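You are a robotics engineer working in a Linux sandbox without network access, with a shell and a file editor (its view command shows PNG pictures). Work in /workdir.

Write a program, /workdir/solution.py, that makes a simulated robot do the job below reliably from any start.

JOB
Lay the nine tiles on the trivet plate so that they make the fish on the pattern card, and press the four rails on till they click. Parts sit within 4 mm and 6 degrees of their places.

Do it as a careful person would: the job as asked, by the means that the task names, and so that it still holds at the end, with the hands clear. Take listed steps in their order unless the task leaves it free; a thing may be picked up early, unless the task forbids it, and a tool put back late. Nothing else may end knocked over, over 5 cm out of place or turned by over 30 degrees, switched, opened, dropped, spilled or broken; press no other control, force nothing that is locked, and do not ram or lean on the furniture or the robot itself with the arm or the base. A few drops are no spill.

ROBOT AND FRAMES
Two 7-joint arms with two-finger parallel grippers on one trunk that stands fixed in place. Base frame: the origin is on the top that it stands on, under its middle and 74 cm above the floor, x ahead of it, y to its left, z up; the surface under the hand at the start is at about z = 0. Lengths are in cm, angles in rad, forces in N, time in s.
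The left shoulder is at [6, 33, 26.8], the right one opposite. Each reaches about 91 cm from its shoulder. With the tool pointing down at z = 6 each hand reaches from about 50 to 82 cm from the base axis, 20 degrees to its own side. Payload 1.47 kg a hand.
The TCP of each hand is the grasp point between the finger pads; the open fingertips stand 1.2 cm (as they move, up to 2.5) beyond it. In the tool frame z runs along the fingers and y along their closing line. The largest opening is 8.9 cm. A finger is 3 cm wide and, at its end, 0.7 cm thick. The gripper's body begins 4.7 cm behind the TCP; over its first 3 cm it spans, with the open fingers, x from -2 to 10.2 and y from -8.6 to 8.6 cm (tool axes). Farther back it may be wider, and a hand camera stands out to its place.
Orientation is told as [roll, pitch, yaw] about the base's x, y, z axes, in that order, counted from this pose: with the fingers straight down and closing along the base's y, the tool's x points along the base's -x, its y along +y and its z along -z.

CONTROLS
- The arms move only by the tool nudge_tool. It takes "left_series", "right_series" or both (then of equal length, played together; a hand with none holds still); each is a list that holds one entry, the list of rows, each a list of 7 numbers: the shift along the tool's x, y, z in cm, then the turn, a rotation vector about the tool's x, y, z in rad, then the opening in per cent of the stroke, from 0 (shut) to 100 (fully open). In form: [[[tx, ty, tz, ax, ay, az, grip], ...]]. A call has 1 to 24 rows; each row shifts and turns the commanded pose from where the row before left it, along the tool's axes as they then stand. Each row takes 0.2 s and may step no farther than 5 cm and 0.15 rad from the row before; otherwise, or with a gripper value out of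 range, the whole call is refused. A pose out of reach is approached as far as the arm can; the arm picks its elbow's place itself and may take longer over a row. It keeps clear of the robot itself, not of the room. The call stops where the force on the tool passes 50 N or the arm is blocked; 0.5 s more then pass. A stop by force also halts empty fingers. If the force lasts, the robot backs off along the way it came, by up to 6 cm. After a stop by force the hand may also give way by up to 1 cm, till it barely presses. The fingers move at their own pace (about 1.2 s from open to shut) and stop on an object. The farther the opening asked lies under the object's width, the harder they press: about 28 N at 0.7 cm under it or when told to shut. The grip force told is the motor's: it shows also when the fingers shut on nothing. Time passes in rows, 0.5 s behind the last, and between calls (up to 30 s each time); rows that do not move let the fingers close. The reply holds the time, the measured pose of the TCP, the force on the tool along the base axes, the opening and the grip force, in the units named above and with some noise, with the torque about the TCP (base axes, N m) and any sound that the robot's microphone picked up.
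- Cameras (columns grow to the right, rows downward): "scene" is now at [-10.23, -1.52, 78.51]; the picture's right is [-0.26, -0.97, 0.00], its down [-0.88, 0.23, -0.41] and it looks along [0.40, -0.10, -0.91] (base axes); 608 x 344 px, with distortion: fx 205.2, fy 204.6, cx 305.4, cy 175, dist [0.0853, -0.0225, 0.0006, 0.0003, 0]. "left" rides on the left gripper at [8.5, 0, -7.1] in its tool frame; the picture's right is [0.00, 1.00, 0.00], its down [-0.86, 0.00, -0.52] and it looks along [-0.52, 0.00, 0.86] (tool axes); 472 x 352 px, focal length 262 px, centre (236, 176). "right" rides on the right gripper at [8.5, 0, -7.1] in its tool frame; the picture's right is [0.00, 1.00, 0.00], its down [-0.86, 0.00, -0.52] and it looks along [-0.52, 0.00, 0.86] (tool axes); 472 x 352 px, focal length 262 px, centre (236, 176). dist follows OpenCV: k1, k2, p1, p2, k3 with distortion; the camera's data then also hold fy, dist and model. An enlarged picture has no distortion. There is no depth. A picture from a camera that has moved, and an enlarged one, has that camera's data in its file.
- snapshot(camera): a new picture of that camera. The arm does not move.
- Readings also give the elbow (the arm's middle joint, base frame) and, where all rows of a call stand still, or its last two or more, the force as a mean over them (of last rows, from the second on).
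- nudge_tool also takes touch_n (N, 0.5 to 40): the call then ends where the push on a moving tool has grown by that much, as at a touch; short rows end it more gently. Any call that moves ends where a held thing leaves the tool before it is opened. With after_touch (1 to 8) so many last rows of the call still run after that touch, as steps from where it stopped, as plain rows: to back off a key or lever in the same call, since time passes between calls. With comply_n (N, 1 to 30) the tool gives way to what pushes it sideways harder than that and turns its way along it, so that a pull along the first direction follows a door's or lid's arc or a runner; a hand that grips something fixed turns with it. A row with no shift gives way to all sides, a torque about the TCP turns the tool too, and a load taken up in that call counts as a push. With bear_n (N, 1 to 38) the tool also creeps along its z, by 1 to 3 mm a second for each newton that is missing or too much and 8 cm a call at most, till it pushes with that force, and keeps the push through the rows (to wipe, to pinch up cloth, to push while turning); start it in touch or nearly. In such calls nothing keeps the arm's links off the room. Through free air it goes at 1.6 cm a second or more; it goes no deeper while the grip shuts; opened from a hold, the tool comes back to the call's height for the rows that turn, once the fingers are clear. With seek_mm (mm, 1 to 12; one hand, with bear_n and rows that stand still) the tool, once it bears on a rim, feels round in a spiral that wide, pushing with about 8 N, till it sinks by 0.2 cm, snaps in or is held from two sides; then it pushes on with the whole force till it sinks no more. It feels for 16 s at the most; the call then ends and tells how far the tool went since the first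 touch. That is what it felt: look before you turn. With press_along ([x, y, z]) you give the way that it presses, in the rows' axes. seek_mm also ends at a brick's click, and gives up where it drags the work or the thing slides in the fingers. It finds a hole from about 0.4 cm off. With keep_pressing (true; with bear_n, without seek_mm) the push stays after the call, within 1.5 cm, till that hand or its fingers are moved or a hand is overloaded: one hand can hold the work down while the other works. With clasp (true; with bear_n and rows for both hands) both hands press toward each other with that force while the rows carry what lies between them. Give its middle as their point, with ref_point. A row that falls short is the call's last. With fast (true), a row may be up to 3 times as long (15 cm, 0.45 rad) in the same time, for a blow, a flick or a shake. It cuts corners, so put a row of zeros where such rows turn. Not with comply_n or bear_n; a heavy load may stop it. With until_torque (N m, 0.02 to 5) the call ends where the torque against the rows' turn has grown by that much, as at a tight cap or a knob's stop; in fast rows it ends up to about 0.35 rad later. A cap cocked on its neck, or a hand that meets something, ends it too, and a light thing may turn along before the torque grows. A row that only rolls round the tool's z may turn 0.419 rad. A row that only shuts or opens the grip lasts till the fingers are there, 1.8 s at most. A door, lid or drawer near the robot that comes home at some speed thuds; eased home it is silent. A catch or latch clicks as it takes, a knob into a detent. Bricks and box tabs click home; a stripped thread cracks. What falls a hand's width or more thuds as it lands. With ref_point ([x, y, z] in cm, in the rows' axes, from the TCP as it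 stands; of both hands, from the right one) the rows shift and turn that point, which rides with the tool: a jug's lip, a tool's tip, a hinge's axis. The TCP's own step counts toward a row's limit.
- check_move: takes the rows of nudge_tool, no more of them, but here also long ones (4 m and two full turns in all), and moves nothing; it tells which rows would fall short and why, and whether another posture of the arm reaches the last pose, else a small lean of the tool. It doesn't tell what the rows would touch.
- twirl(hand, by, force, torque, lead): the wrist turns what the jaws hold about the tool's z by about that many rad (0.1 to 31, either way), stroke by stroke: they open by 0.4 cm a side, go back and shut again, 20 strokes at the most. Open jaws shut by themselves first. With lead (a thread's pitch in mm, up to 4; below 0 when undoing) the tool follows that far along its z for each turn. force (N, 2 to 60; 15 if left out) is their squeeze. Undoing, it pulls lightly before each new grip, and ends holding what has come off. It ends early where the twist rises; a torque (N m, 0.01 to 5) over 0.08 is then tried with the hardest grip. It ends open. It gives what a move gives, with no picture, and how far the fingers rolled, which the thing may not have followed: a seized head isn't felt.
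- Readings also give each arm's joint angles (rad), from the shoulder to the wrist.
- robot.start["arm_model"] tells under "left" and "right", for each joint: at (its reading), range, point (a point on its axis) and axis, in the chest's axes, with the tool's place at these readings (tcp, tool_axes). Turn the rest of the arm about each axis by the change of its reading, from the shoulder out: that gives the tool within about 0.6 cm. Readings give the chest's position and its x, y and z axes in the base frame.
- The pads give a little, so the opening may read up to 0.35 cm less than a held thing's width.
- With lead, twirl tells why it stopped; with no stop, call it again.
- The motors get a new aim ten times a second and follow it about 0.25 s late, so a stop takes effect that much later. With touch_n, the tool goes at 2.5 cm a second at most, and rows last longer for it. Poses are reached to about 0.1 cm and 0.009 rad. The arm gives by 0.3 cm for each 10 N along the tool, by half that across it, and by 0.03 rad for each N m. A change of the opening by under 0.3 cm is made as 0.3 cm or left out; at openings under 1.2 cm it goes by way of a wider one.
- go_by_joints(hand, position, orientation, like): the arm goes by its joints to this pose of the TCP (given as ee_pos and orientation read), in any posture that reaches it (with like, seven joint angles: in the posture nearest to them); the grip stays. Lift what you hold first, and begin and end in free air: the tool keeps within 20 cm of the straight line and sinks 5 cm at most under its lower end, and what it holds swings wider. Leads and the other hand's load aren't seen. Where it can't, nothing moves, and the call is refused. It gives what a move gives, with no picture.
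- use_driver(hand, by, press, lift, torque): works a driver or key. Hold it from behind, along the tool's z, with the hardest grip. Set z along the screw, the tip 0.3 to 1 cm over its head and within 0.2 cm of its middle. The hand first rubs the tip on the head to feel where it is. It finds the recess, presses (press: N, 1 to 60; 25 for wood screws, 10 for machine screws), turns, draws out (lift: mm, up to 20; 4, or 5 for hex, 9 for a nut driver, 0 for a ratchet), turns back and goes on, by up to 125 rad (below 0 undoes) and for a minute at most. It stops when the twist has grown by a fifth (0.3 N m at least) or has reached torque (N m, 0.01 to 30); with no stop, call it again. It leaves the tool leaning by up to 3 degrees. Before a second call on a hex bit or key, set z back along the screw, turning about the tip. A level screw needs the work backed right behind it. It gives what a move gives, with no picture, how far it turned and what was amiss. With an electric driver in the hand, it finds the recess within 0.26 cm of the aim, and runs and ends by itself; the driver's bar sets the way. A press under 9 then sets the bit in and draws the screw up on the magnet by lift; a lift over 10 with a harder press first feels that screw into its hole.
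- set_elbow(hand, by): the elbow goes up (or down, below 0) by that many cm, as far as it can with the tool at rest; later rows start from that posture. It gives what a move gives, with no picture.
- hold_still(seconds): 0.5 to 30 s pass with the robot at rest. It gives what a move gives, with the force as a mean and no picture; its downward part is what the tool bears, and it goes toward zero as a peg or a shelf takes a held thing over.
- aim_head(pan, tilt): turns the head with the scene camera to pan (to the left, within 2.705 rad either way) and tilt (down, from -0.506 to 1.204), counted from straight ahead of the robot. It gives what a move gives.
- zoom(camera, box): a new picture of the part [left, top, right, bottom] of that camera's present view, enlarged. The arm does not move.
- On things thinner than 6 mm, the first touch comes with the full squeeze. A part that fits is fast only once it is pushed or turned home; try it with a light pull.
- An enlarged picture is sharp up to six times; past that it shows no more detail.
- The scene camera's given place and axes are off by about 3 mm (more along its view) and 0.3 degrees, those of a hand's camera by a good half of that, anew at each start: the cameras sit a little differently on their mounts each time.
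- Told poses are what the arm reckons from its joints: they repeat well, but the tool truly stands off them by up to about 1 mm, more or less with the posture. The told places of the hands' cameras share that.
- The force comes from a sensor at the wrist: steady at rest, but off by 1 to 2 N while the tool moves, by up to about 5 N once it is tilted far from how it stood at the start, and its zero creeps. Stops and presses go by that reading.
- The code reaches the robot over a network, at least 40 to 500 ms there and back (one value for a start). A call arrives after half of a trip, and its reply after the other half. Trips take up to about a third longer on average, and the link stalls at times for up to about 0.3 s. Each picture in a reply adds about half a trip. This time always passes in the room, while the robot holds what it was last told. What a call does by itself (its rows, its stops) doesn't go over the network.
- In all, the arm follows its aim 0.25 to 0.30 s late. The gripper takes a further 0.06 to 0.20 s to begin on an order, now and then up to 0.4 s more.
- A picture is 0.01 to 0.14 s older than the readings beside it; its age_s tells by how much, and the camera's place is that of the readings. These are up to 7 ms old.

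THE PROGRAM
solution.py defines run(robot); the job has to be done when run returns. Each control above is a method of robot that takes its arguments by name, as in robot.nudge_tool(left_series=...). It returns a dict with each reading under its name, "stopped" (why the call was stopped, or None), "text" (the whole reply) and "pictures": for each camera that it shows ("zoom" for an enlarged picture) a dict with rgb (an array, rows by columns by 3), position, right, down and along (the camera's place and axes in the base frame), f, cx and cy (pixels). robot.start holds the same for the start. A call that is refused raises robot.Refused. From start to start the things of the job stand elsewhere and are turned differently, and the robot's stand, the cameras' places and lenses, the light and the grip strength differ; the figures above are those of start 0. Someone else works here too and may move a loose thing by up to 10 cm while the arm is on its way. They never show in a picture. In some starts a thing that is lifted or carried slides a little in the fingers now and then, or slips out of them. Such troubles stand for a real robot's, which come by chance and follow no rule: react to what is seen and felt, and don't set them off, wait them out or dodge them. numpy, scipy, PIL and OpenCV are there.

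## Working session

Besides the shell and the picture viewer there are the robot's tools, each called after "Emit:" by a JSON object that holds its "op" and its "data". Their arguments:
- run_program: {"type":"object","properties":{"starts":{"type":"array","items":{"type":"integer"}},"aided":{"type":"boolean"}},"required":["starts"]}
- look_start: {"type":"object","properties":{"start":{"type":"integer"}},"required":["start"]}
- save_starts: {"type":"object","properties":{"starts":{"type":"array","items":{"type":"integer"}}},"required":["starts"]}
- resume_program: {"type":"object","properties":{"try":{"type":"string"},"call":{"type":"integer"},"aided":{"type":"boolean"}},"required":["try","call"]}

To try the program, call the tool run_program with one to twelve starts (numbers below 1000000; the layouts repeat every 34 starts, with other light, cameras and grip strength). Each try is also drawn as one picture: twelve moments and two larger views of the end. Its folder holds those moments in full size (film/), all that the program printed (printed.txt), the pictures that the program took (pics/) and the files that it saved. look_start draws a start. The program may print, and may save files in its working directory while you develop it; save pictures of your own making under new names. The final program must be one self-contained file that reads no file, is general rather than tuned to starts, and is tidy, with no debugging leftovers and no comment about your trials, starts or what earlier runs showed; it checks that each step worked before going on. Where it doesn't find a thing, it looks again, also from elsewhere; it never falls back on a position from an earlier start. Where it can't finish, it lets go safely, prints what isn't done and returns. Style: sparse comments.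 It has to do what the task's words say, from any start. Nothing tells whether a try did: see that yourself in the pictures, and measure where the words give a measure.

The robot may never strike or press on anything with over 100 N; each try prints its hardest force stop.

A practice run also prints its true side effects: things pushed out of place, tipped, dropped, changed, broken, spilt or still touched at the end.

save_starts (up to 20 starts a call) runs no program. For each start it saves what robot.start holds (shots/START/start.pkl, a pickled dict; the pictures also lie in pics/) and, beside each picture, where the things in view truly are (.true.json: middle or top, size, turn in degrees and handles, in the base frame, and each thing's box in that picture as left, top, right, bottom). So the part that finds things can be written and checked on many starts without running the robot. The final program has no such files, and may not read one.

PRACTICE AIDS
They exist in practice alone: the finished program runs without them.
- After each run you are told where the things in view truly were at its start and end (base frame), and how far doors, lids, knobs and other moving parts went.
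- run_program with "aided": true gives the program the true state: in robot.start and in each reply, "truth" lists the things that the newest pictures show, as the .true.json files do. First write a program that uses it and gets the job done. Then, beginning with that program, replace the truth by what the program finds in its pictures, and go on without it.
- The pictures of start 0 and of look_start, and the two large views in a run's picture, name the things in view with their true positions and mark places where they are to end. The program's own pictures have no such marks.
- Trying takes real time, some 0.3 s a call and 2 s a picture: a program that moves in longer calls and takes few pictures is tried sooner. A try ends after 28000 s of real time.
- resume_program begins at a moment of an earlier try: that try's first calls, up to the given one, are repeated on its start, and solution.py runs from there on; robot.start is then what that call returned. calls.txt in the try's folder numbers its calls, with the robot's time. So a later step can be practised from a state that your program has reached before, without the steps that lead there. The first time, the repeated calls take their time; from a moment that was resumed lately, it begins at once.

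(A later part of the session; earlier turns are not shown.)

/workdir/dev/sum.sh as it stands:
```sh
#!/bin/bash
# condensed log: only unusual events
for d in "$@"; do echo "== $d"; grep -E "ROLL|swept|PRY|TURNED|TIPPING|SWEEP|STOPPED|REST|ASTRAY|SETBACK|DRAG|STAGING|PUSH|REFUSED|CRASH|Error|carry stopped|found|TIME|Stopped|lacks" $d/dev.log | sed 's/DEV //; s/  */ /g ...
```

Emit:
{"op": "run_program", "data": {"starts": [77,84,119,121,113,116,46,118]}}

```text
start 77: the program ran to its end; ended at 1224 s after 708 calls; force stops 0; side effects: none; picture: runs/054_start77/film.png
truly, at the start (base frame, cm): trivet plate middle [41.5, -15.1, 1.0], turned -53.0 degrees; sgraffito tile middle [42.4, -51.8, 0.6], turned 33.0 degrees; sgraffito tile middle [11.0, -4.9, 0.6], turned 177.0 degrees; sgraffito tile middle [25.1, -5.9, 0.6], turned -62.0 degrees; sgraffito tile middle [54.5, -40.9, 0.6], turned 174.0 degrees; sgraffito tile middle [21.4, -20.0, 0.6], turned -48.0 degrees; sgraffito tile middle [59.6, -21.5, 0.6], turned 11.0 degrees; sgraffito tile middle [33.5, -38.5, 0.6], turned -12.0 degrees; sgraffito tile middle [9.5, 7.6, 0.6], turned 112.0 degrees; sgraffito tile middle [22.7, -34.9, 0.6], turned 117.0 degrees; long rail middle [23.5, 7.4, 0.6], turned -46.0 degrees; short rail middle [27.6, 12.4, 0.6], turned -124.0 degrees; long rail middle [49.0, -34.7, 0.6], turned -126.0 degrees; short rail middle [63.7, -38.5, 0.6], turned 37.0 degrees; pattern card middle [63.1, -2.5, 13.3], turned -44.0 degrees
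truly, at the end (base frame, cm): trivet plate middle [41.5, -15.1, 1.0], turned -53.0 degrees; sgraffito tile middle [41.2, -9.0, 1.5], turned -52.0 degrees; sgraffito tile middle [44.3, -13.1, 1.5], turned -53.0 degrees; sgraffito tile middle [47.3, -17.1, 1.5], turned -53.0 degrees; sgraffito tile middle [37.1, -11.9, 1.5], turned -53.0 degrees; sgraffito tile middle [40.2, -15.9, 1.5], turned -54.0 degrees; sgraffito tile middle [43.2, -20.0, 1.5], turned -53.0 degrees; sgraffito tile middle [33.2, -15.0, 1.5], turned -53.0 degrees; sgraffito tile middle [36.2, -19.0, 1.5], turned -54.0 degrees; sgraffito tile middle [39.3, -23.1, 1.5], turned -53.0 degrees; long rail middle [33.1, -21.5, 1.5], turned -53.0 degrees; short rail middle [34.8, -9.2, 1.5], turned 127.0 degrees; long rail middle [47.1, -10.9, 1.5], turned 127.0 degrees; short rail middle [45.4, -23.1, 1.5], turned -53.0 degrees
Setback: tile 1 is not in the fingers.
Setback: a long rail is not in the fingers.
Setback: a long rail is not in the fingers.
Not done: 1 of the rails are not pressed on.

start 84: the program ran to its end; ended at 1134 s after 562 calls; force stops 0; side effects: none; picture: runs/054_start84/film.png
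truly, at the start (base frame, cm): trivet plate middle [38.9, 24.0, 1.0], turned -93.0 degrees; sgraffito tile middle [28.6, -15.1, 0.6], turned 89.0 degrees; sgraffito tile middle [16.7, 23.8, 0.6], turned -125.0 degrees; sgraffito tile middle [56.1, -9.7, 0.6], turned -23.0 degrees; sgraffito tile middle [21.3, 31.7, 0.6], turned 101.0 degrees; sgraffito tile middle [30.3, -2.9, 0.6], turned -108.0 degrees; sgraffito tile middle [18.1, 3.9, 0.6], turned -38.0 degrees; sgraffito tile middle [32.2, 49.1, 0.6], turned -84.0 degrees; long rail middle [39.2, 49.0, 0.6], turned 82.0 degrees; short rail middle [48.0, 48.0, 0.6], turned 155.0 degrees; long rail middle [40.2, -9.9, 0.6], turned -72.0 degrees; short rail middle [49.6, -0.4, 0.6], turned 3.0 degrees; pattern card middle [65.3, 17.3, 13.3], turned -89.0 degrees
truly, at the end (base frame, cm): trivet plate middle [38.9, 24.0, 1.0], turned -93.0 degrees; sgraffito tile middle [42.4, 28.9, 1.5], turned -93.0 degrees; sgraffito tile middle [42.1, 23.9, 1.5], turned -93.0 degrees; sgraffito tile middle [41.8, 18.9, 1.5], turned -93.0 degrees; sgraffito tile middle [37.4, 29.2, 1.5], turned -93.0 degrees; sgraffito tile middle [37.1, 24.2, 1.5], turned -93.0 degrees; sgraffito tile middle [36.8, 19.2, 1.5], turned -93.0 degrees; sgraffito tile middle [32.4, 29.5, 1.5], turned -94.0 degrees; sgraffito tile middle [32.1, 24.4, 1.5], turned -93.0 degrees; sgraffito tile middle [31.8, 19.4, 1.5], turned -93.0 degrees; long rail middle [45.9, 23.6, 1.5], turned 87.0 degrees; short rail middle [37.6, 32.8, 1.5], turned 87.0 degrees; long rail middle [28.4, 24.6, 1.5], turned -93.0 degrees; short rail middle [36.7, 15.4, 1.5], turned 87.0 degrees
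Setback: a short rail is not in the fingers.
The fish is laid and the four rails are pressed on.

start 119: the program ran to its end; ended at 1145 s after 577 calls; force stops 0; side effects: none; picture: runs/054_start119/film.png
truly, at the start (base frame, cm): trivet plate middle [30.5, -9.2, 1.0], turned -137.0 degrees; sgraffito tile middle [15.9, -20.7, 0.6], turned 38.0 degrees; sgraffito tile middle [12.6, 3.4, 0.6], turned -109.0 degrees; sgraffito tile middle [25.4, -26.2, 0.6], turned -105.0 degrees; sgraffito tile middle [45.8, -29.4, 0.6], turned -73.0 degrees; sgraffito tile middle [2.2, -18.8, 0.6], turned 66.0 degrees; sgraffito tile middle [59.2, -35.2, 0.6], turned 124.0 degrees; sgraffito tile middle [48.3, -41.3, 0.6], turned -118.0 degrees; sgraffito tile middle [-4.6, 11.8, 0.6], turned -156.0 degrees; sgraffito tile middle [35.8, 7.5, 0.6], turned 32.0 degrees; long rail middle [18.2, 12.5, 0.6], turned -45.0 degrees; short rail middle [29.9, 25.6, 0.6], turned 111.0 degrees; long rail middle [34.8, -41.0, 0.6], turned -53.0 degrees; short rail middle [56.7, -20.2, 0.6], turned -139.0 degrees; pattern card middle [55.5, 10.5, 13.3], turned -45.0 degrees
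truly, at the end (base frame, cm): trivet plate middle [30.5, -9.2, 1.0], turned -137.0 degrees; sgraffito tile middle [36.4, -8.1, 1.5], turned -136.0 degrees; sgraffito tile middle [32.8, -11.6, 1.5], turned -136.0 degrees; sgraffito tile middle [29.2, -15.0, 1.5], turned -136.0 degrees; sgraffito tile middle [33.0, -4.5, 1.5], turned -136.0 degrees; sgraffito tile middle [29.3, -7.9, 1.5], turned -136.0 degrees; sgraffito tile middle [25.7, -11.4, 1.5], turned -136.0 degrees; sgraffito tile middle [29.5, -0.9, 1.5], turned -136.0 degrees; sgraffito tile middle [25.9, -4.3, 1.5], turned -136.0 degrees; sgraffito tile middle [22.3, -7.8, 1.5], turned -136.0 degrees; long rail middle [23.3, -1.6, 1.5], turned 43.0 degrees; short rail middle [35.6, -1.9, 1.5], turned 43.0 degrees; long rail middle [35.3, -14.3, 1.5], turned 44.0 degrees; short rail middle [22.9, -13.9, 1.5], turned -137.0 degrees
Setback: tile 5 is not in the fingers.
Setback: there is no room to push tile 7.
Setback: there is no room to push tile 7.
Setback: there is no room to push tile 7.
Setback: there is no room to push tile 7.
Setback: there is no room to push tile 7.
Setback: there is no room to push tile 7.
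Setback: there is no room to push tile 1.
Setback: there is no room to push tile 1.
Setback: there is no room to push tile 1.
Setback: there is no room to push tile 1.
Setback: there is no room to push tile 1.
Setback: there is no room to push tile 1.
Setback: a short rail is not where it was seen.
The fish is laid and the four rails are pressed on.

start 121: the program ran to its end; ended at 1159 s after 605 calls; force stops 0; side effects: none; picture: runs/054_start121/film.png
truly, at the start (base frame, cm): trivet plate middle [40.4, -20.1, 1.0], turned 100.0 degrees; sgraffito tile middle [29.2, -41.5, 0.6], turned -152.0 degrees; sgraffito tile middle [19.1, -6.3, 0.6], turned -157.0 degrees; sgraffito tile middle [39.0, 20.6, 0.6], turned 83.0 degrees; sgraffito tile middle [32.9, -55.4, 0.6], turned 7.0 degrees; sgraffito tile middle [21.9, 7.9, 0.6], turned 19.0 degrees; sgraffito tile middle [17.6, -29.1, 0.6], turned -155.0 degrees; sgraffito tile middle [12.7, 19.7, 0.6], turned 154.0 degrees; sgraffito tile middle [48.0, -0.6, 0.6], turned -30.0 degrees; long rail middle [34.5, 2.5, 0.6], turned -65.0 degrees; short rail middle [56.9, 9.5, 0.6], turned 106.0 degrees; long rail middle [40.1, -43.2, 0.6], turned -90.0 degrees; short rail middle [53.0, -49.0, 0.6], turned 97.0 degrees; pattern card middle [64.9, -20.0, 13.3], turned -90.0 degrees
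truly, at the end (base frame, cm): trivet plate middle [40.4, -20.1, 1.0], turned 100.0 degrees; sgraffito tile middle [38.1, -25.7, 1.5], turned 100.0 degrees; sgraffito tile middle [37.2, -20.7, 1.5], turned 100.0 degrees; sgraffito tile middle [36.4, -15.7, 1.5], turned 100.0 degrees; sgraffito tile middle [43.0, -24.8, 1.5], turned 100.0 degrees; sgraffito tile middle [42.1, -19.8, 1.5], turned 100.0 degrees; sgraffito tile middle [41.3, -14.8, 1.5], turned 100.0 degrees; sgraffito tile middle [47.9, -24.0, 1.5], turned 100.0 degrees; sgraffito tile middle [47.0, -19.0, 1.5], turned 100.0 degrees; sgraffito tile middle [46.3, -14.1, 1.5], turned 100.0 degrees; long rail middle [33.6, -21.3, 1.5], turned -80.0 degrees; short rail middle [40.7, -11.2, 1.5], turned -80.0 degrees; long rail middle [50.8, -18.3, 1.5], turned -80.0 degrees; short rail middle [43.7, -28.4, 1.5], turned 100.0 degrees
Setback: a long rail is not where it was seen.
Setback: a long rail is not where it was seen.
Not done: 1 of the rails are not pressed on.

start 113: the program ran to its end; ended at 1073 s after 561 calls; force stops 0; side effects: none; picture: runs/054_start113/film.png
truly, at the start (base frame, cm): trivet plate middle [29.5, -11.9, 1.0], turned 2.0 degrees; sgraffito tile middle [35.2, -50.6, 0.6], turned -17.0 degrees; sgraffito tile middle [23.2, 20.4, 0.6], turned 115.0 degrees; sgraffito tile middle [34.7, 24.8, 0.6], turned -41.0 degrees; sgraffito tile middle [30.0, -40.8, 0.6], turned 88.0 degrees; sgraffito tile middle [34.6, 9.7, 0.6], turned -70.0 degrees; sgraffito tile middle [45.0, -19.5, 0.6], turned -154.0 degrees; sgraffito tile middle [10.5, -19.5, 0.6], turned -114.0 degrees; sgraffito tile middle [11.5, -1.7, 0.6], turned 46.0 degrees; sgraffito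 tile middle [34.6, 33.4, 0.6], turned -137.0 degrees; long rail middle [46.2, 5.5, 0.6], turned -88.0 degrees; short rail middle [54.5, 22.0, 0.6], turned 24.0 degrees; long rail middle [44.1, -37.6, 0.6], turned -82.0 degrees; short rail middle [55.8, -42.2, 0.6], turned 50.0 degrees; pattern card middle [61.6, -9.7, 13.3], turned -90.0 degrees
truly, at the end (base frame, cm): trivet plate middle [29.5, -11.9, 1.0], turned 2.0 degrees; sgraffito tile middle [24.4, -8.8, 1.5], turned 2.0 degrees; sgraffito tile middle [29.4, -8.6, 1.5], turned 2.0 degrees; sgraffito tile middle [34.5, -8.6, 1.5], turned 2.0 degrees; sgraffito tile middle [24.6, -13.9, 1.5], turned 1.0 degrees; sgraffito tile middle [29.7, -13.6, 1.5], turned 2.0 degrees; sgraffito tile middle [34.7, -13.5, 1.5], turned 2.0 degrees; sgraffito tile middle [24.7, -18.9, 1.5], turned 1.0 degrees; sgraffito tile middle [29.8, -18.6, 1.5], turned 2.0 degrees; sgraffito tile middle [34.8, -18.5, 1.5], turned 2.0 degrees; long rail middle [29.3, -5.0, 1.5], turned 2.0 degrees; short rail middle [38.3, -13.4, 1.5], turned 2.0 degrees; long rail middle [29.9, -22.4, 1.5], turned 2.0 degrees; short rail middle [20.9, -14.0, 1.5], turned -178.0 degrees
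Setback: tile 5 is not in the fingers.
Setback: tile 5 is not in the fingers.
Setback: tile 7 is not in the fingers.
Setback: a short rail is not in the fingers.
Setback: a short rail does not sit on its pins.
Setback: a short rail does not sit on its pins.
The fish is laid and the four rails are pressed on.

start 116: the program ran to its end; ended at 903 s after 541 calls; force stops 0; side effects: none; picture: runs/054_start116/film.png
truly, at the start (base frame, cm): trivet plate middle [42.8, 15.6, 1.0], turned 45.0 degrees; sgraffito tile middle [25.0, 10.9, 0.6], turned 91.0 degrees; sgraffito tile middle [41.6, 39.6, 0.6], turned 38.0 degrees; sgraffito tile middle [52.5, 40.5, 0.6], turned -33.0 degrees; sgraffito tile middle [19.6, 3.4, 0.6], turned -34.0 degrees; sgraffito tile middle [41.7, 59.9, 0.6], turned -86.0 degrees; sgraffito tile middle [29.3, 33.4, 0.6], turned 72.0 degrees; sgraffito tile middle [15.2, 21.9, 0.6], turned -46.0 degrees; sgraffito tile middle [55.0, 56.4, 0.6], turned -139.0 degrees; sgraffito tile middle [55.2, 28.2, 0.6], turned 94.0 degrees; long rail middle [65.5, 49.0, 0.6], turned -144.0 degrees; short rail middle [74.1, 26.8, 0.6], turned -174.0 degrees; long rail middle [22.1, -3.1, 0.6], turned -134.0 degrees; short rail middle [24.8, -11.6, 0.6], turned -22.0 degrees; pattern card middle [57.5, -5.1, 13.3], turned -132.0 degrees
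truly, at the end (base frame, cm): trivet plate middle [42.8, 15.6, 1.0], turned 45.0 degrees; sgraffito tile middle [37.1, 14.2, 1.5], turned 44.0 degrees; sgraffito tile middle [40.6, 17.8, 1.5], turned 44.0 degrees; sgraffito tile middle [44.2, 21.4, 1.5], turned 44.0 degrees; sgraffito tile middle [40.5, 10.6, 1.5], turned 44.0 degrees; sgraffito tile middle [44.0, 14.1, 1.5], turned 45.0 degrees; sgraffito tile middle [47.6, 17.6, 1.5], turned 45.0 degrees; sgraffito tile middle [44.1, 7.2, 1.5], turned 44.0 degrees; sgraffito tile middle [47.7, 10.7, 1.5], turned 44.0 degrees; sgraffito tile middle [51.2, 14.2, 1.5], turned 44.0 degrees; long rail middle [50.2, 8.0, 1.5], turned -135.0 degrees; short rail middle [50.3, 20.4, 1.5], turned 45.0 degrees; long rail middle [38.0, 20.5, 1.5], turned -136.0 degrees; short rail middle [37.9, 8.1, 1.5], turned 45.0 degrees
Setback: tile 5 is not in the fingers.
Setback: tile 1 is not in the fingers.
Setback: a short rail is not where it was seen.
Setback: there is no room to push tile 8.
Setback: there is no room to push tile 8.
Setback: there is no room to push tile 8.
Setback: there is no room to push tile 8.
Setback: there is no room to push tile 8.
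Setback: there is no room to push tile 8.
Setback: there is no room to push tile 7.
Setback: there is no room to push tile 7.
Setback: there is no room to push tile 7.
Setback: there is no room to push tile 7.
Setback: there is no room to push tile 7.
Setback: there is no room to push tile 7.
Setback: there is no room to push tile 9.
Setback: there is no room to push tile 9.
Setback: there is no room to push tile 9.
Setback: there is no room to push tile 9.
Setback: there is no room to push tile 9.
Setback: there is no room to push tile 9.
The fish is laid and the four rails are pressed on.

start 46: the program ran to its end; ended at 894 s after 525 calls; force stops 0; side effects: none; picture: runs/054_start46/film.png
truly, at the start (base frame, cm): trivet plate middle [36.0, 17.9, 1.0], turned 51.0 degrees; sgraffito tile middle [22.3, 34.2, 0.6], turned -102.0 degrees; sgraffito tile middle [66.6, 29.5, 0.6], turned -170.0 degrees; sgraffito tile middle [-3.3, 23.5, 0.6], turned 113.0 degrees; sgraffito tile middle [44.5, 41.5, 0.6], turned -49.0 degrees; sgraffito tile middle [24.8, -15.6, 0.6], turned -6.0 degrees; sgraffito tile middle [17.9, 9.6, 0.6], turned -179.0 degrees; sgraffito tile middle [41.6, 50.5, 0.6], turned 65.0 degrees; long rail middle [52.7, 33.0, 0.6], turned -166.0 degrees; short rail middle [65.2, 43.7, 0.6], turned -130.0 degrees; long rail middle [19.4, -0.3, 0.6], turned -123.0 degrees; short rail middle [18.6, -9.6, 0.6], turned 136.0 degrees; pattern card middle [54.4, -2.3, 13.3], turned -136.0 degrees
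truly, at the end (base frame, cm): trivet plate middle [36.0, 17.9, 1.0], turned 51.0 degrees; sgraffito tile middle [30.4, 15.9, 1.5], turned 51.0 degrees; sgraffito tile middle [33.5, 19.8, 1.5], turned 51.0 degrees; sgraffito tile middle [36.7, 23.7, 1.5], turned 51.0 degrees; sgraffito tile middle [34.3, 12.8, 1.5], turned 51.0 degrees; sgraffito tile middle [37.4, 16.7, 1.5], turned 51.0 degrees; sgraffito tile middle [40.6, 20.5, 1.5], turned 51.0 degrees; sgraffito tile middle [38.2, 9.7, 1.5], turned 51.0 degrees; sgraffito tile middle [41.3, 13.6, 1.5], turned 51.0 degrees; sgraffito tile middle [44.5, 17.4, 1.5], turned 51.0 degrees; long rail middle [30.6, 22.3, 1.5], turned -129.0 degrees; short rail middle [42.9, 23.6, 1.5], turned -129.0 degrees; long rail middle [44.2, 11.2, 1.5], turned -129.0 degrees; short rail middle [31.9, 10.0, 1.5], turned -129.0 degrees
Setback: the fingers did not get down round a short rail.
Setback: a long rail does not sit on its pins.
The fish is laid and the four rails are pressed on.

start 118: the program ran to its end; ended at 970 s after 581 calls; force stops 0; side effects: none; picture: runs/054_start118/film.png
truly, at the start (base frame, cm): trivet plate middle [38.9, 24.0, 1.0], turned -93.0 degrees; sgraffito tile middle [28.6, -15.1, 0.6], turned 89.0 degrees; sgraffito tile middle [16.7, 23.8, 0.6], turned -125.0 degrees; sgraffito tile middle [56.1, -9.7, 0.6], turned -23.0 degrees; sgraffito tile middle [21.3, 31.7, 0.6], turned 101.0 degrees; sgraffito tile middle [30.3, -2.9, 0.6], turned -108.0 degrees; sgraffito tile middle [18.1, 3.9, 0.6], turned -38.0 degrees; sgraffito tile middle [32.2, 49.1, 0.6], turned -84.0 degrees; long rail middle [39.2, 49.0, 0.6], turned 82.0 degrees; short rail middle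 [48.0, 48.0, 0.6], turned 155.0 degrees; long rail middle [40.2, -9.9, 0.6], turned -72.0 degrees; short rail middle [49.6, -0.4, 0.6], turned 3.0 degrees; pattern card middle [65.3, 17.3, 13.3], turned -89.0 degrees
truly, at the end (base frame, cm): trivet plate middle [38.9, 24.0, 1.0], turned -93.0 degrees; sgraffito tile middle [42.4, 28.8, 1.5], turned -93.0 degrees; sgraffito tile middle [42.2, 23.8, 1.5], turned -93.0 degrees; sgraffito tile middle [42.0, 18.8, 1.5], turned -93.0 degrees; sgraffito tile middle [37.4, 29.0, 1.5], turned -93.0 degrees; sgraffito tile middle [37.2, 24.0, 1.5], turned -93.0 degrees; sgraffito tile middle [37.0, 19.0, 1.5], turned -93.0 degrees; sgraffito tile middle [32.5, 29.4, 1.5], turned -93.0 degrees; sgraffito tile middle [32.2, 24.4, 1.5], turned -93.0 degrees; sgraffito tile middle [31.9, 19.4, 1.5], turned -93.0 degrees; long rail middle [45.9, 23.6, 1.5], turned 87.0 degrees; short rail middle [37.6, 32.8, 1.5], turned 87.0 degrees; long rail middle [28.4, 24.6, 1.5], turned -93.0 degrees; short rail middle [36.7, 15.4, 1.5], turned 87.0 degrees
Setback: tile 1 is not in the fingers.
Setback: tile 7 is not in the fingers.
The fish is laid and the four rails are pressed on.
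```

```bash
cd /workdir && ls runs | tail -20 && wc -l src/*.py
```

```text
048_start77
049_start113
049_start116
049_start118
049_start119
049_start121
049_start46
049_start77
049_start84
051_start84
052_start84
053_start84
054_start113
054_start116
054_start118
054_start119
054_start121
054_start46
054_start77
054_start84
   268 src/10_motion.py
   564 src/20_vision.py
   213 src/30_rig.py
   176 src/40_plan.py
   434 src/50_bench.py
   605 src/60_job.py
  2260 total
```

```bash
cd /workdir && W=170 dev/sum.sh runs/054_start77 runs/054_start121 | tail -150
```

```text
== runs/054_start77
head survey 13 True lacks [] [0, 0, 1, 1]
STAGING [ 30. -30. 3.1] right 5.5 2.1 0.5 [-1.1 0. 1.8]
STAGING [ 54. -42. 2.] right 4.7 1.9 0.25 [-0. -0.6 1.7]
carry stopped stopped in row 14 (right hand): the held thing left the tool; the commanded pose is now the measured one [ 41.5 -25.3 5.8]
SETBACK tile 1 is not in the fingers 287.9 
found tile 1 [ 41.7 -29.7 1.7] [-7. 7.] 
head survey 13 True lacks [] [0, 0, 1, 1]
STAGING [ 54. -42. -0.1] right 1.7 4.5 0.25 [0. 0.6 1.7]
PUSH tile 7 left [-1. 0.] excess 0.16 aim -0.02 0.0 2.8 room 0.48 cam out False
PUSH tile 4 left [-1. 0.] excess 0.19 aim -0.02 0.0 2.8 room 0.48 cam out False
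MISPLACE found 9 0.5 519.7
ROLL False -> True 3.0 
DRAG a short rail [-3.5 0. ] left 7.6 [ 0. 0. -1.]
ROLL False -> True 4.9 
TURNED
found a short rail [ 46.4 -24.8 2.4] [0. 0.] ON EDGE
head survey 13 True lacks [] [0, 1, 1, 0]
PUSH tile 7 right [-1. 0.] excess 0.07 aim -0.07 0.0 2.8 room 0.48 cam out False
PUSH tile 1 right [-1. 0.] excess 0.06 aim -0.02 0.0 2.8 room 0.48 cam out False
PUSH tile 4 right [-1. 0.] excess 0.05 aim -0.07 0.0 2.8 room 0.48 cam out False
ROLL True -> True 1.9 ON EDGE
STAGING [ 30. -42. 1.4] right 1.5 5.4 0.0 [0. 0. 1.6]
TIPPING away True
PUSH tile 9 right [1. 0.] excess 0.11 aim -0.02 0.0 2.8 room 0.48 cam out True
PUSH tile 6 right [1. 0.] excess 0.14 aim -0.02 0.0 2.8 room 0.48 cam out True
PUSH tile 2 right [0. 1.] excess 0.2 aim -0.02 0.0 2.8 room 0.48 cam out True
PUSH tile 1 right [0. 1.] excess 0.21 aim -0.02 -0.3 2.8 room 0.48 cam out False
PUSH tile 3 right [0. 1.] excess 0.15 aim -0.02 0.3 2.8 room 0.48 cam out True
PUSH tile 7 right [ 0. -1.] excess 0.13 aim -0.02 0.3 2.8 room 0.48 cam out False
PUSH tile 9 right [ 0. -1.] excess 0.14 aim -0.02 -0.3 2.8 room 0.48 cam out False
PUSH tile 8 right [ 0. -1.] excess 0.13 aim -0.02 0.0 2.8 room 0.48 cam out False
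PUSH tile 9 right [ 0. -1.] excess 0.13 aim -0.07 -0.3 2.8 room 0.48 cam out False
MISPLACE found 12 0.5 1005.0
ROLL False -> True 3.3 
STAGING [ 39. -36. 7.] right 6.8 2.6 0.0 [5.5 0. 1.6]
carry stopped stopped in row 5 (right hand): the held thing left the tool; the commanded pose is now the measured one [ 28.2 -20.8 5.9]
SETBACK a long rail is not in the fingers 1028.1 
found a long rail [ 30.4 -23.3 1.2] [0. 0.] 
head survey 13 True lacks [] [0, 1, 0, 1]
STAGING [ 36. -39. 3.8] right 6.6 2.8 0.0 [-5.5 0. 1.6]
carry stopped stopped in row 4 (right hand): the held thing left the tool; the commanded pose is now the measured one [ 27.4 -20.5 6. ]
SETBACK a long rail is not in the fingers 1050.7 
SWEEP [ 0. -8.75 0. ] left 9.6 7.5
swept [ 7.5 -1.1] None
found a long rail [ 30.5 -23.1 1.2] [0. 0.] 
head survey 13 True lacks [] [0, 1, 0, 1]
PUSH tile 7 left [ 0. -1.] excess 0.08 aim -0.07 0.1 2.8 room 0.33 cam out True
PUSH tile 9 left [ 0. -1.] excess 0.07 aim -0.12 -0.1 2.8 room 0.28 cam out True
PUSH tile 8 left [ 0. -1.] excess 0.06 aim -0.07 0.0 2.8 room 0.28 cam out True
STAGING [ 36. -39. 3.8] right 5.6 3.1 0.0 [-5.5 0. 1.6]
== runs/054_start121
head survey 12 True lacks [7] [0, 1, 0, 1]
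STAGING [27. -6. -2.7] left 1.8 3.3 0.25 [-0.6 0. 1.7]
MISPLACE found 9 -0.4 419.2
PUSH tile 2 left [0. 1.] excess 0.15 aim -0.02 0.0 2.8 room 0.48 cam out False
PUSH tile 1 left [0. 1.] excess 0.13 aim -0.02 -0.3 2.8 room 0.48 cam out False
MISPLACE found 11 0.8 584.7
ROLL False -> False 1.0 ON EDGE
STAGING [ 33. -48. -1.4] right 1.1 5.0 0.0 [0. 0. 1.6]
ROLL False -> False 1.0 ON EDGE
STAGING [ 33. -48. -1.4] right 2.0 8.5 0.0 [5.5 0. 1.6]
SETBACK a long rail is not where it was seen 605.9 
found a long rail [ 33. -21.7 1.2] [0. 0.] 
head survey 13 True lacks [] [0, 1, 0, 1]
ROLL False -> False 0.6 
DRAG a long rail [-5.5 0. ] left 8.4 [ 0. 0. -1.]
SETBACK a long rail is not where it was seen 627.1 
SWEEP [0. 8.75 0. ] left 9.6 11.5
swept [11.5 -1. ] None
found a long rail [ 30.4 -22. 1.2] [0. 0.] 
head survey 13 True lacks [] [0, 1, 0, 1]
ROLL False -> True 3.4 
STAGING [ 33. -45. 1.7] right 7.5 2.3 0.25 [-4.1 0. 1.9]
ROLL False -> True 3.4 
STAGING [ 33. -45. -1.4] right 2.7 3.5 0.0 [0. 0. 1.6]
TURNED
SWEEP [ 0. -8.75 0. ] left 2.9 4.5
swept [ 4.5 -0.6] None
found a long rail [ 52.9 -17.9 1.2] [0. 0.] 
head survey 13 True lacks [] [0, 1, 0, 1]
ROLL True -> False 2.2 
DRAG a long rail [0. 5.5] left 1.2 [ 0. 0. -1.]
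ROLL True -> False 2.3 
STAGING [ 33. -45. 1.7] right 10.4 -0.2 0.0 [-3.5 0. 1.6]
DRAG a long rail [0. 5.5] right 1.2 [ 0. 0. -1.]
PUSH tile 3 right [0. 1.] excess 0.04 aim -0.02 0.3 2.8 room 0.48 cam out True
ROLL True -> False 3.1 
STAGING [36. 18. 0.1] right 9.4 0.1 0.25 [-4.1 0. 1.9]
DRAG a long rail [0. 5.5] right 1.7 [ 0. 0. -1.]
ROLL True -> False 2.9 
STAGING [36. 18. 0.1] right 13.7 -0.1 0.5 [-6.7 0. 2. ]
DRAG a long rail [0. 5.5] right 1.1 [ 0. 0. -1.]
ROLL True -> False 3.9 
STAGING [36. 18. 0.1] right 10.7 -0.2 0.25 [-6.1 0. 1.9]
DRAG a long rail [0. 3.5] right 1.1 [ 0. 0. -1.]
PUSH tile 8 left [ 0. -1.] excess 0.13 aim -0.02 0.0 2.8 room 0.48 cam out False
PUSH tile 7 right [ 0. -1.] excess 0.17 aim -0.02 0.2 2.8 room 0.48 cam out False
PUSH tile 9 right [ 0. -1.] excess 0.15 aim -0.02 -0.4 2.8 room 0.47 cam out False
PUSH tile 8 right [ 0. -1.] excess 0.13 aim -0.07 0.0 2.8 room 0.48 cam out False
STAGING [36. 12. 4.1] right 10.6 -0.3 0.25 [-6.1 0. 1.9]
STAGING [36. 12. 4.] left 11.7 -0.2 0.5 [-6.7 0. 2. ]
```

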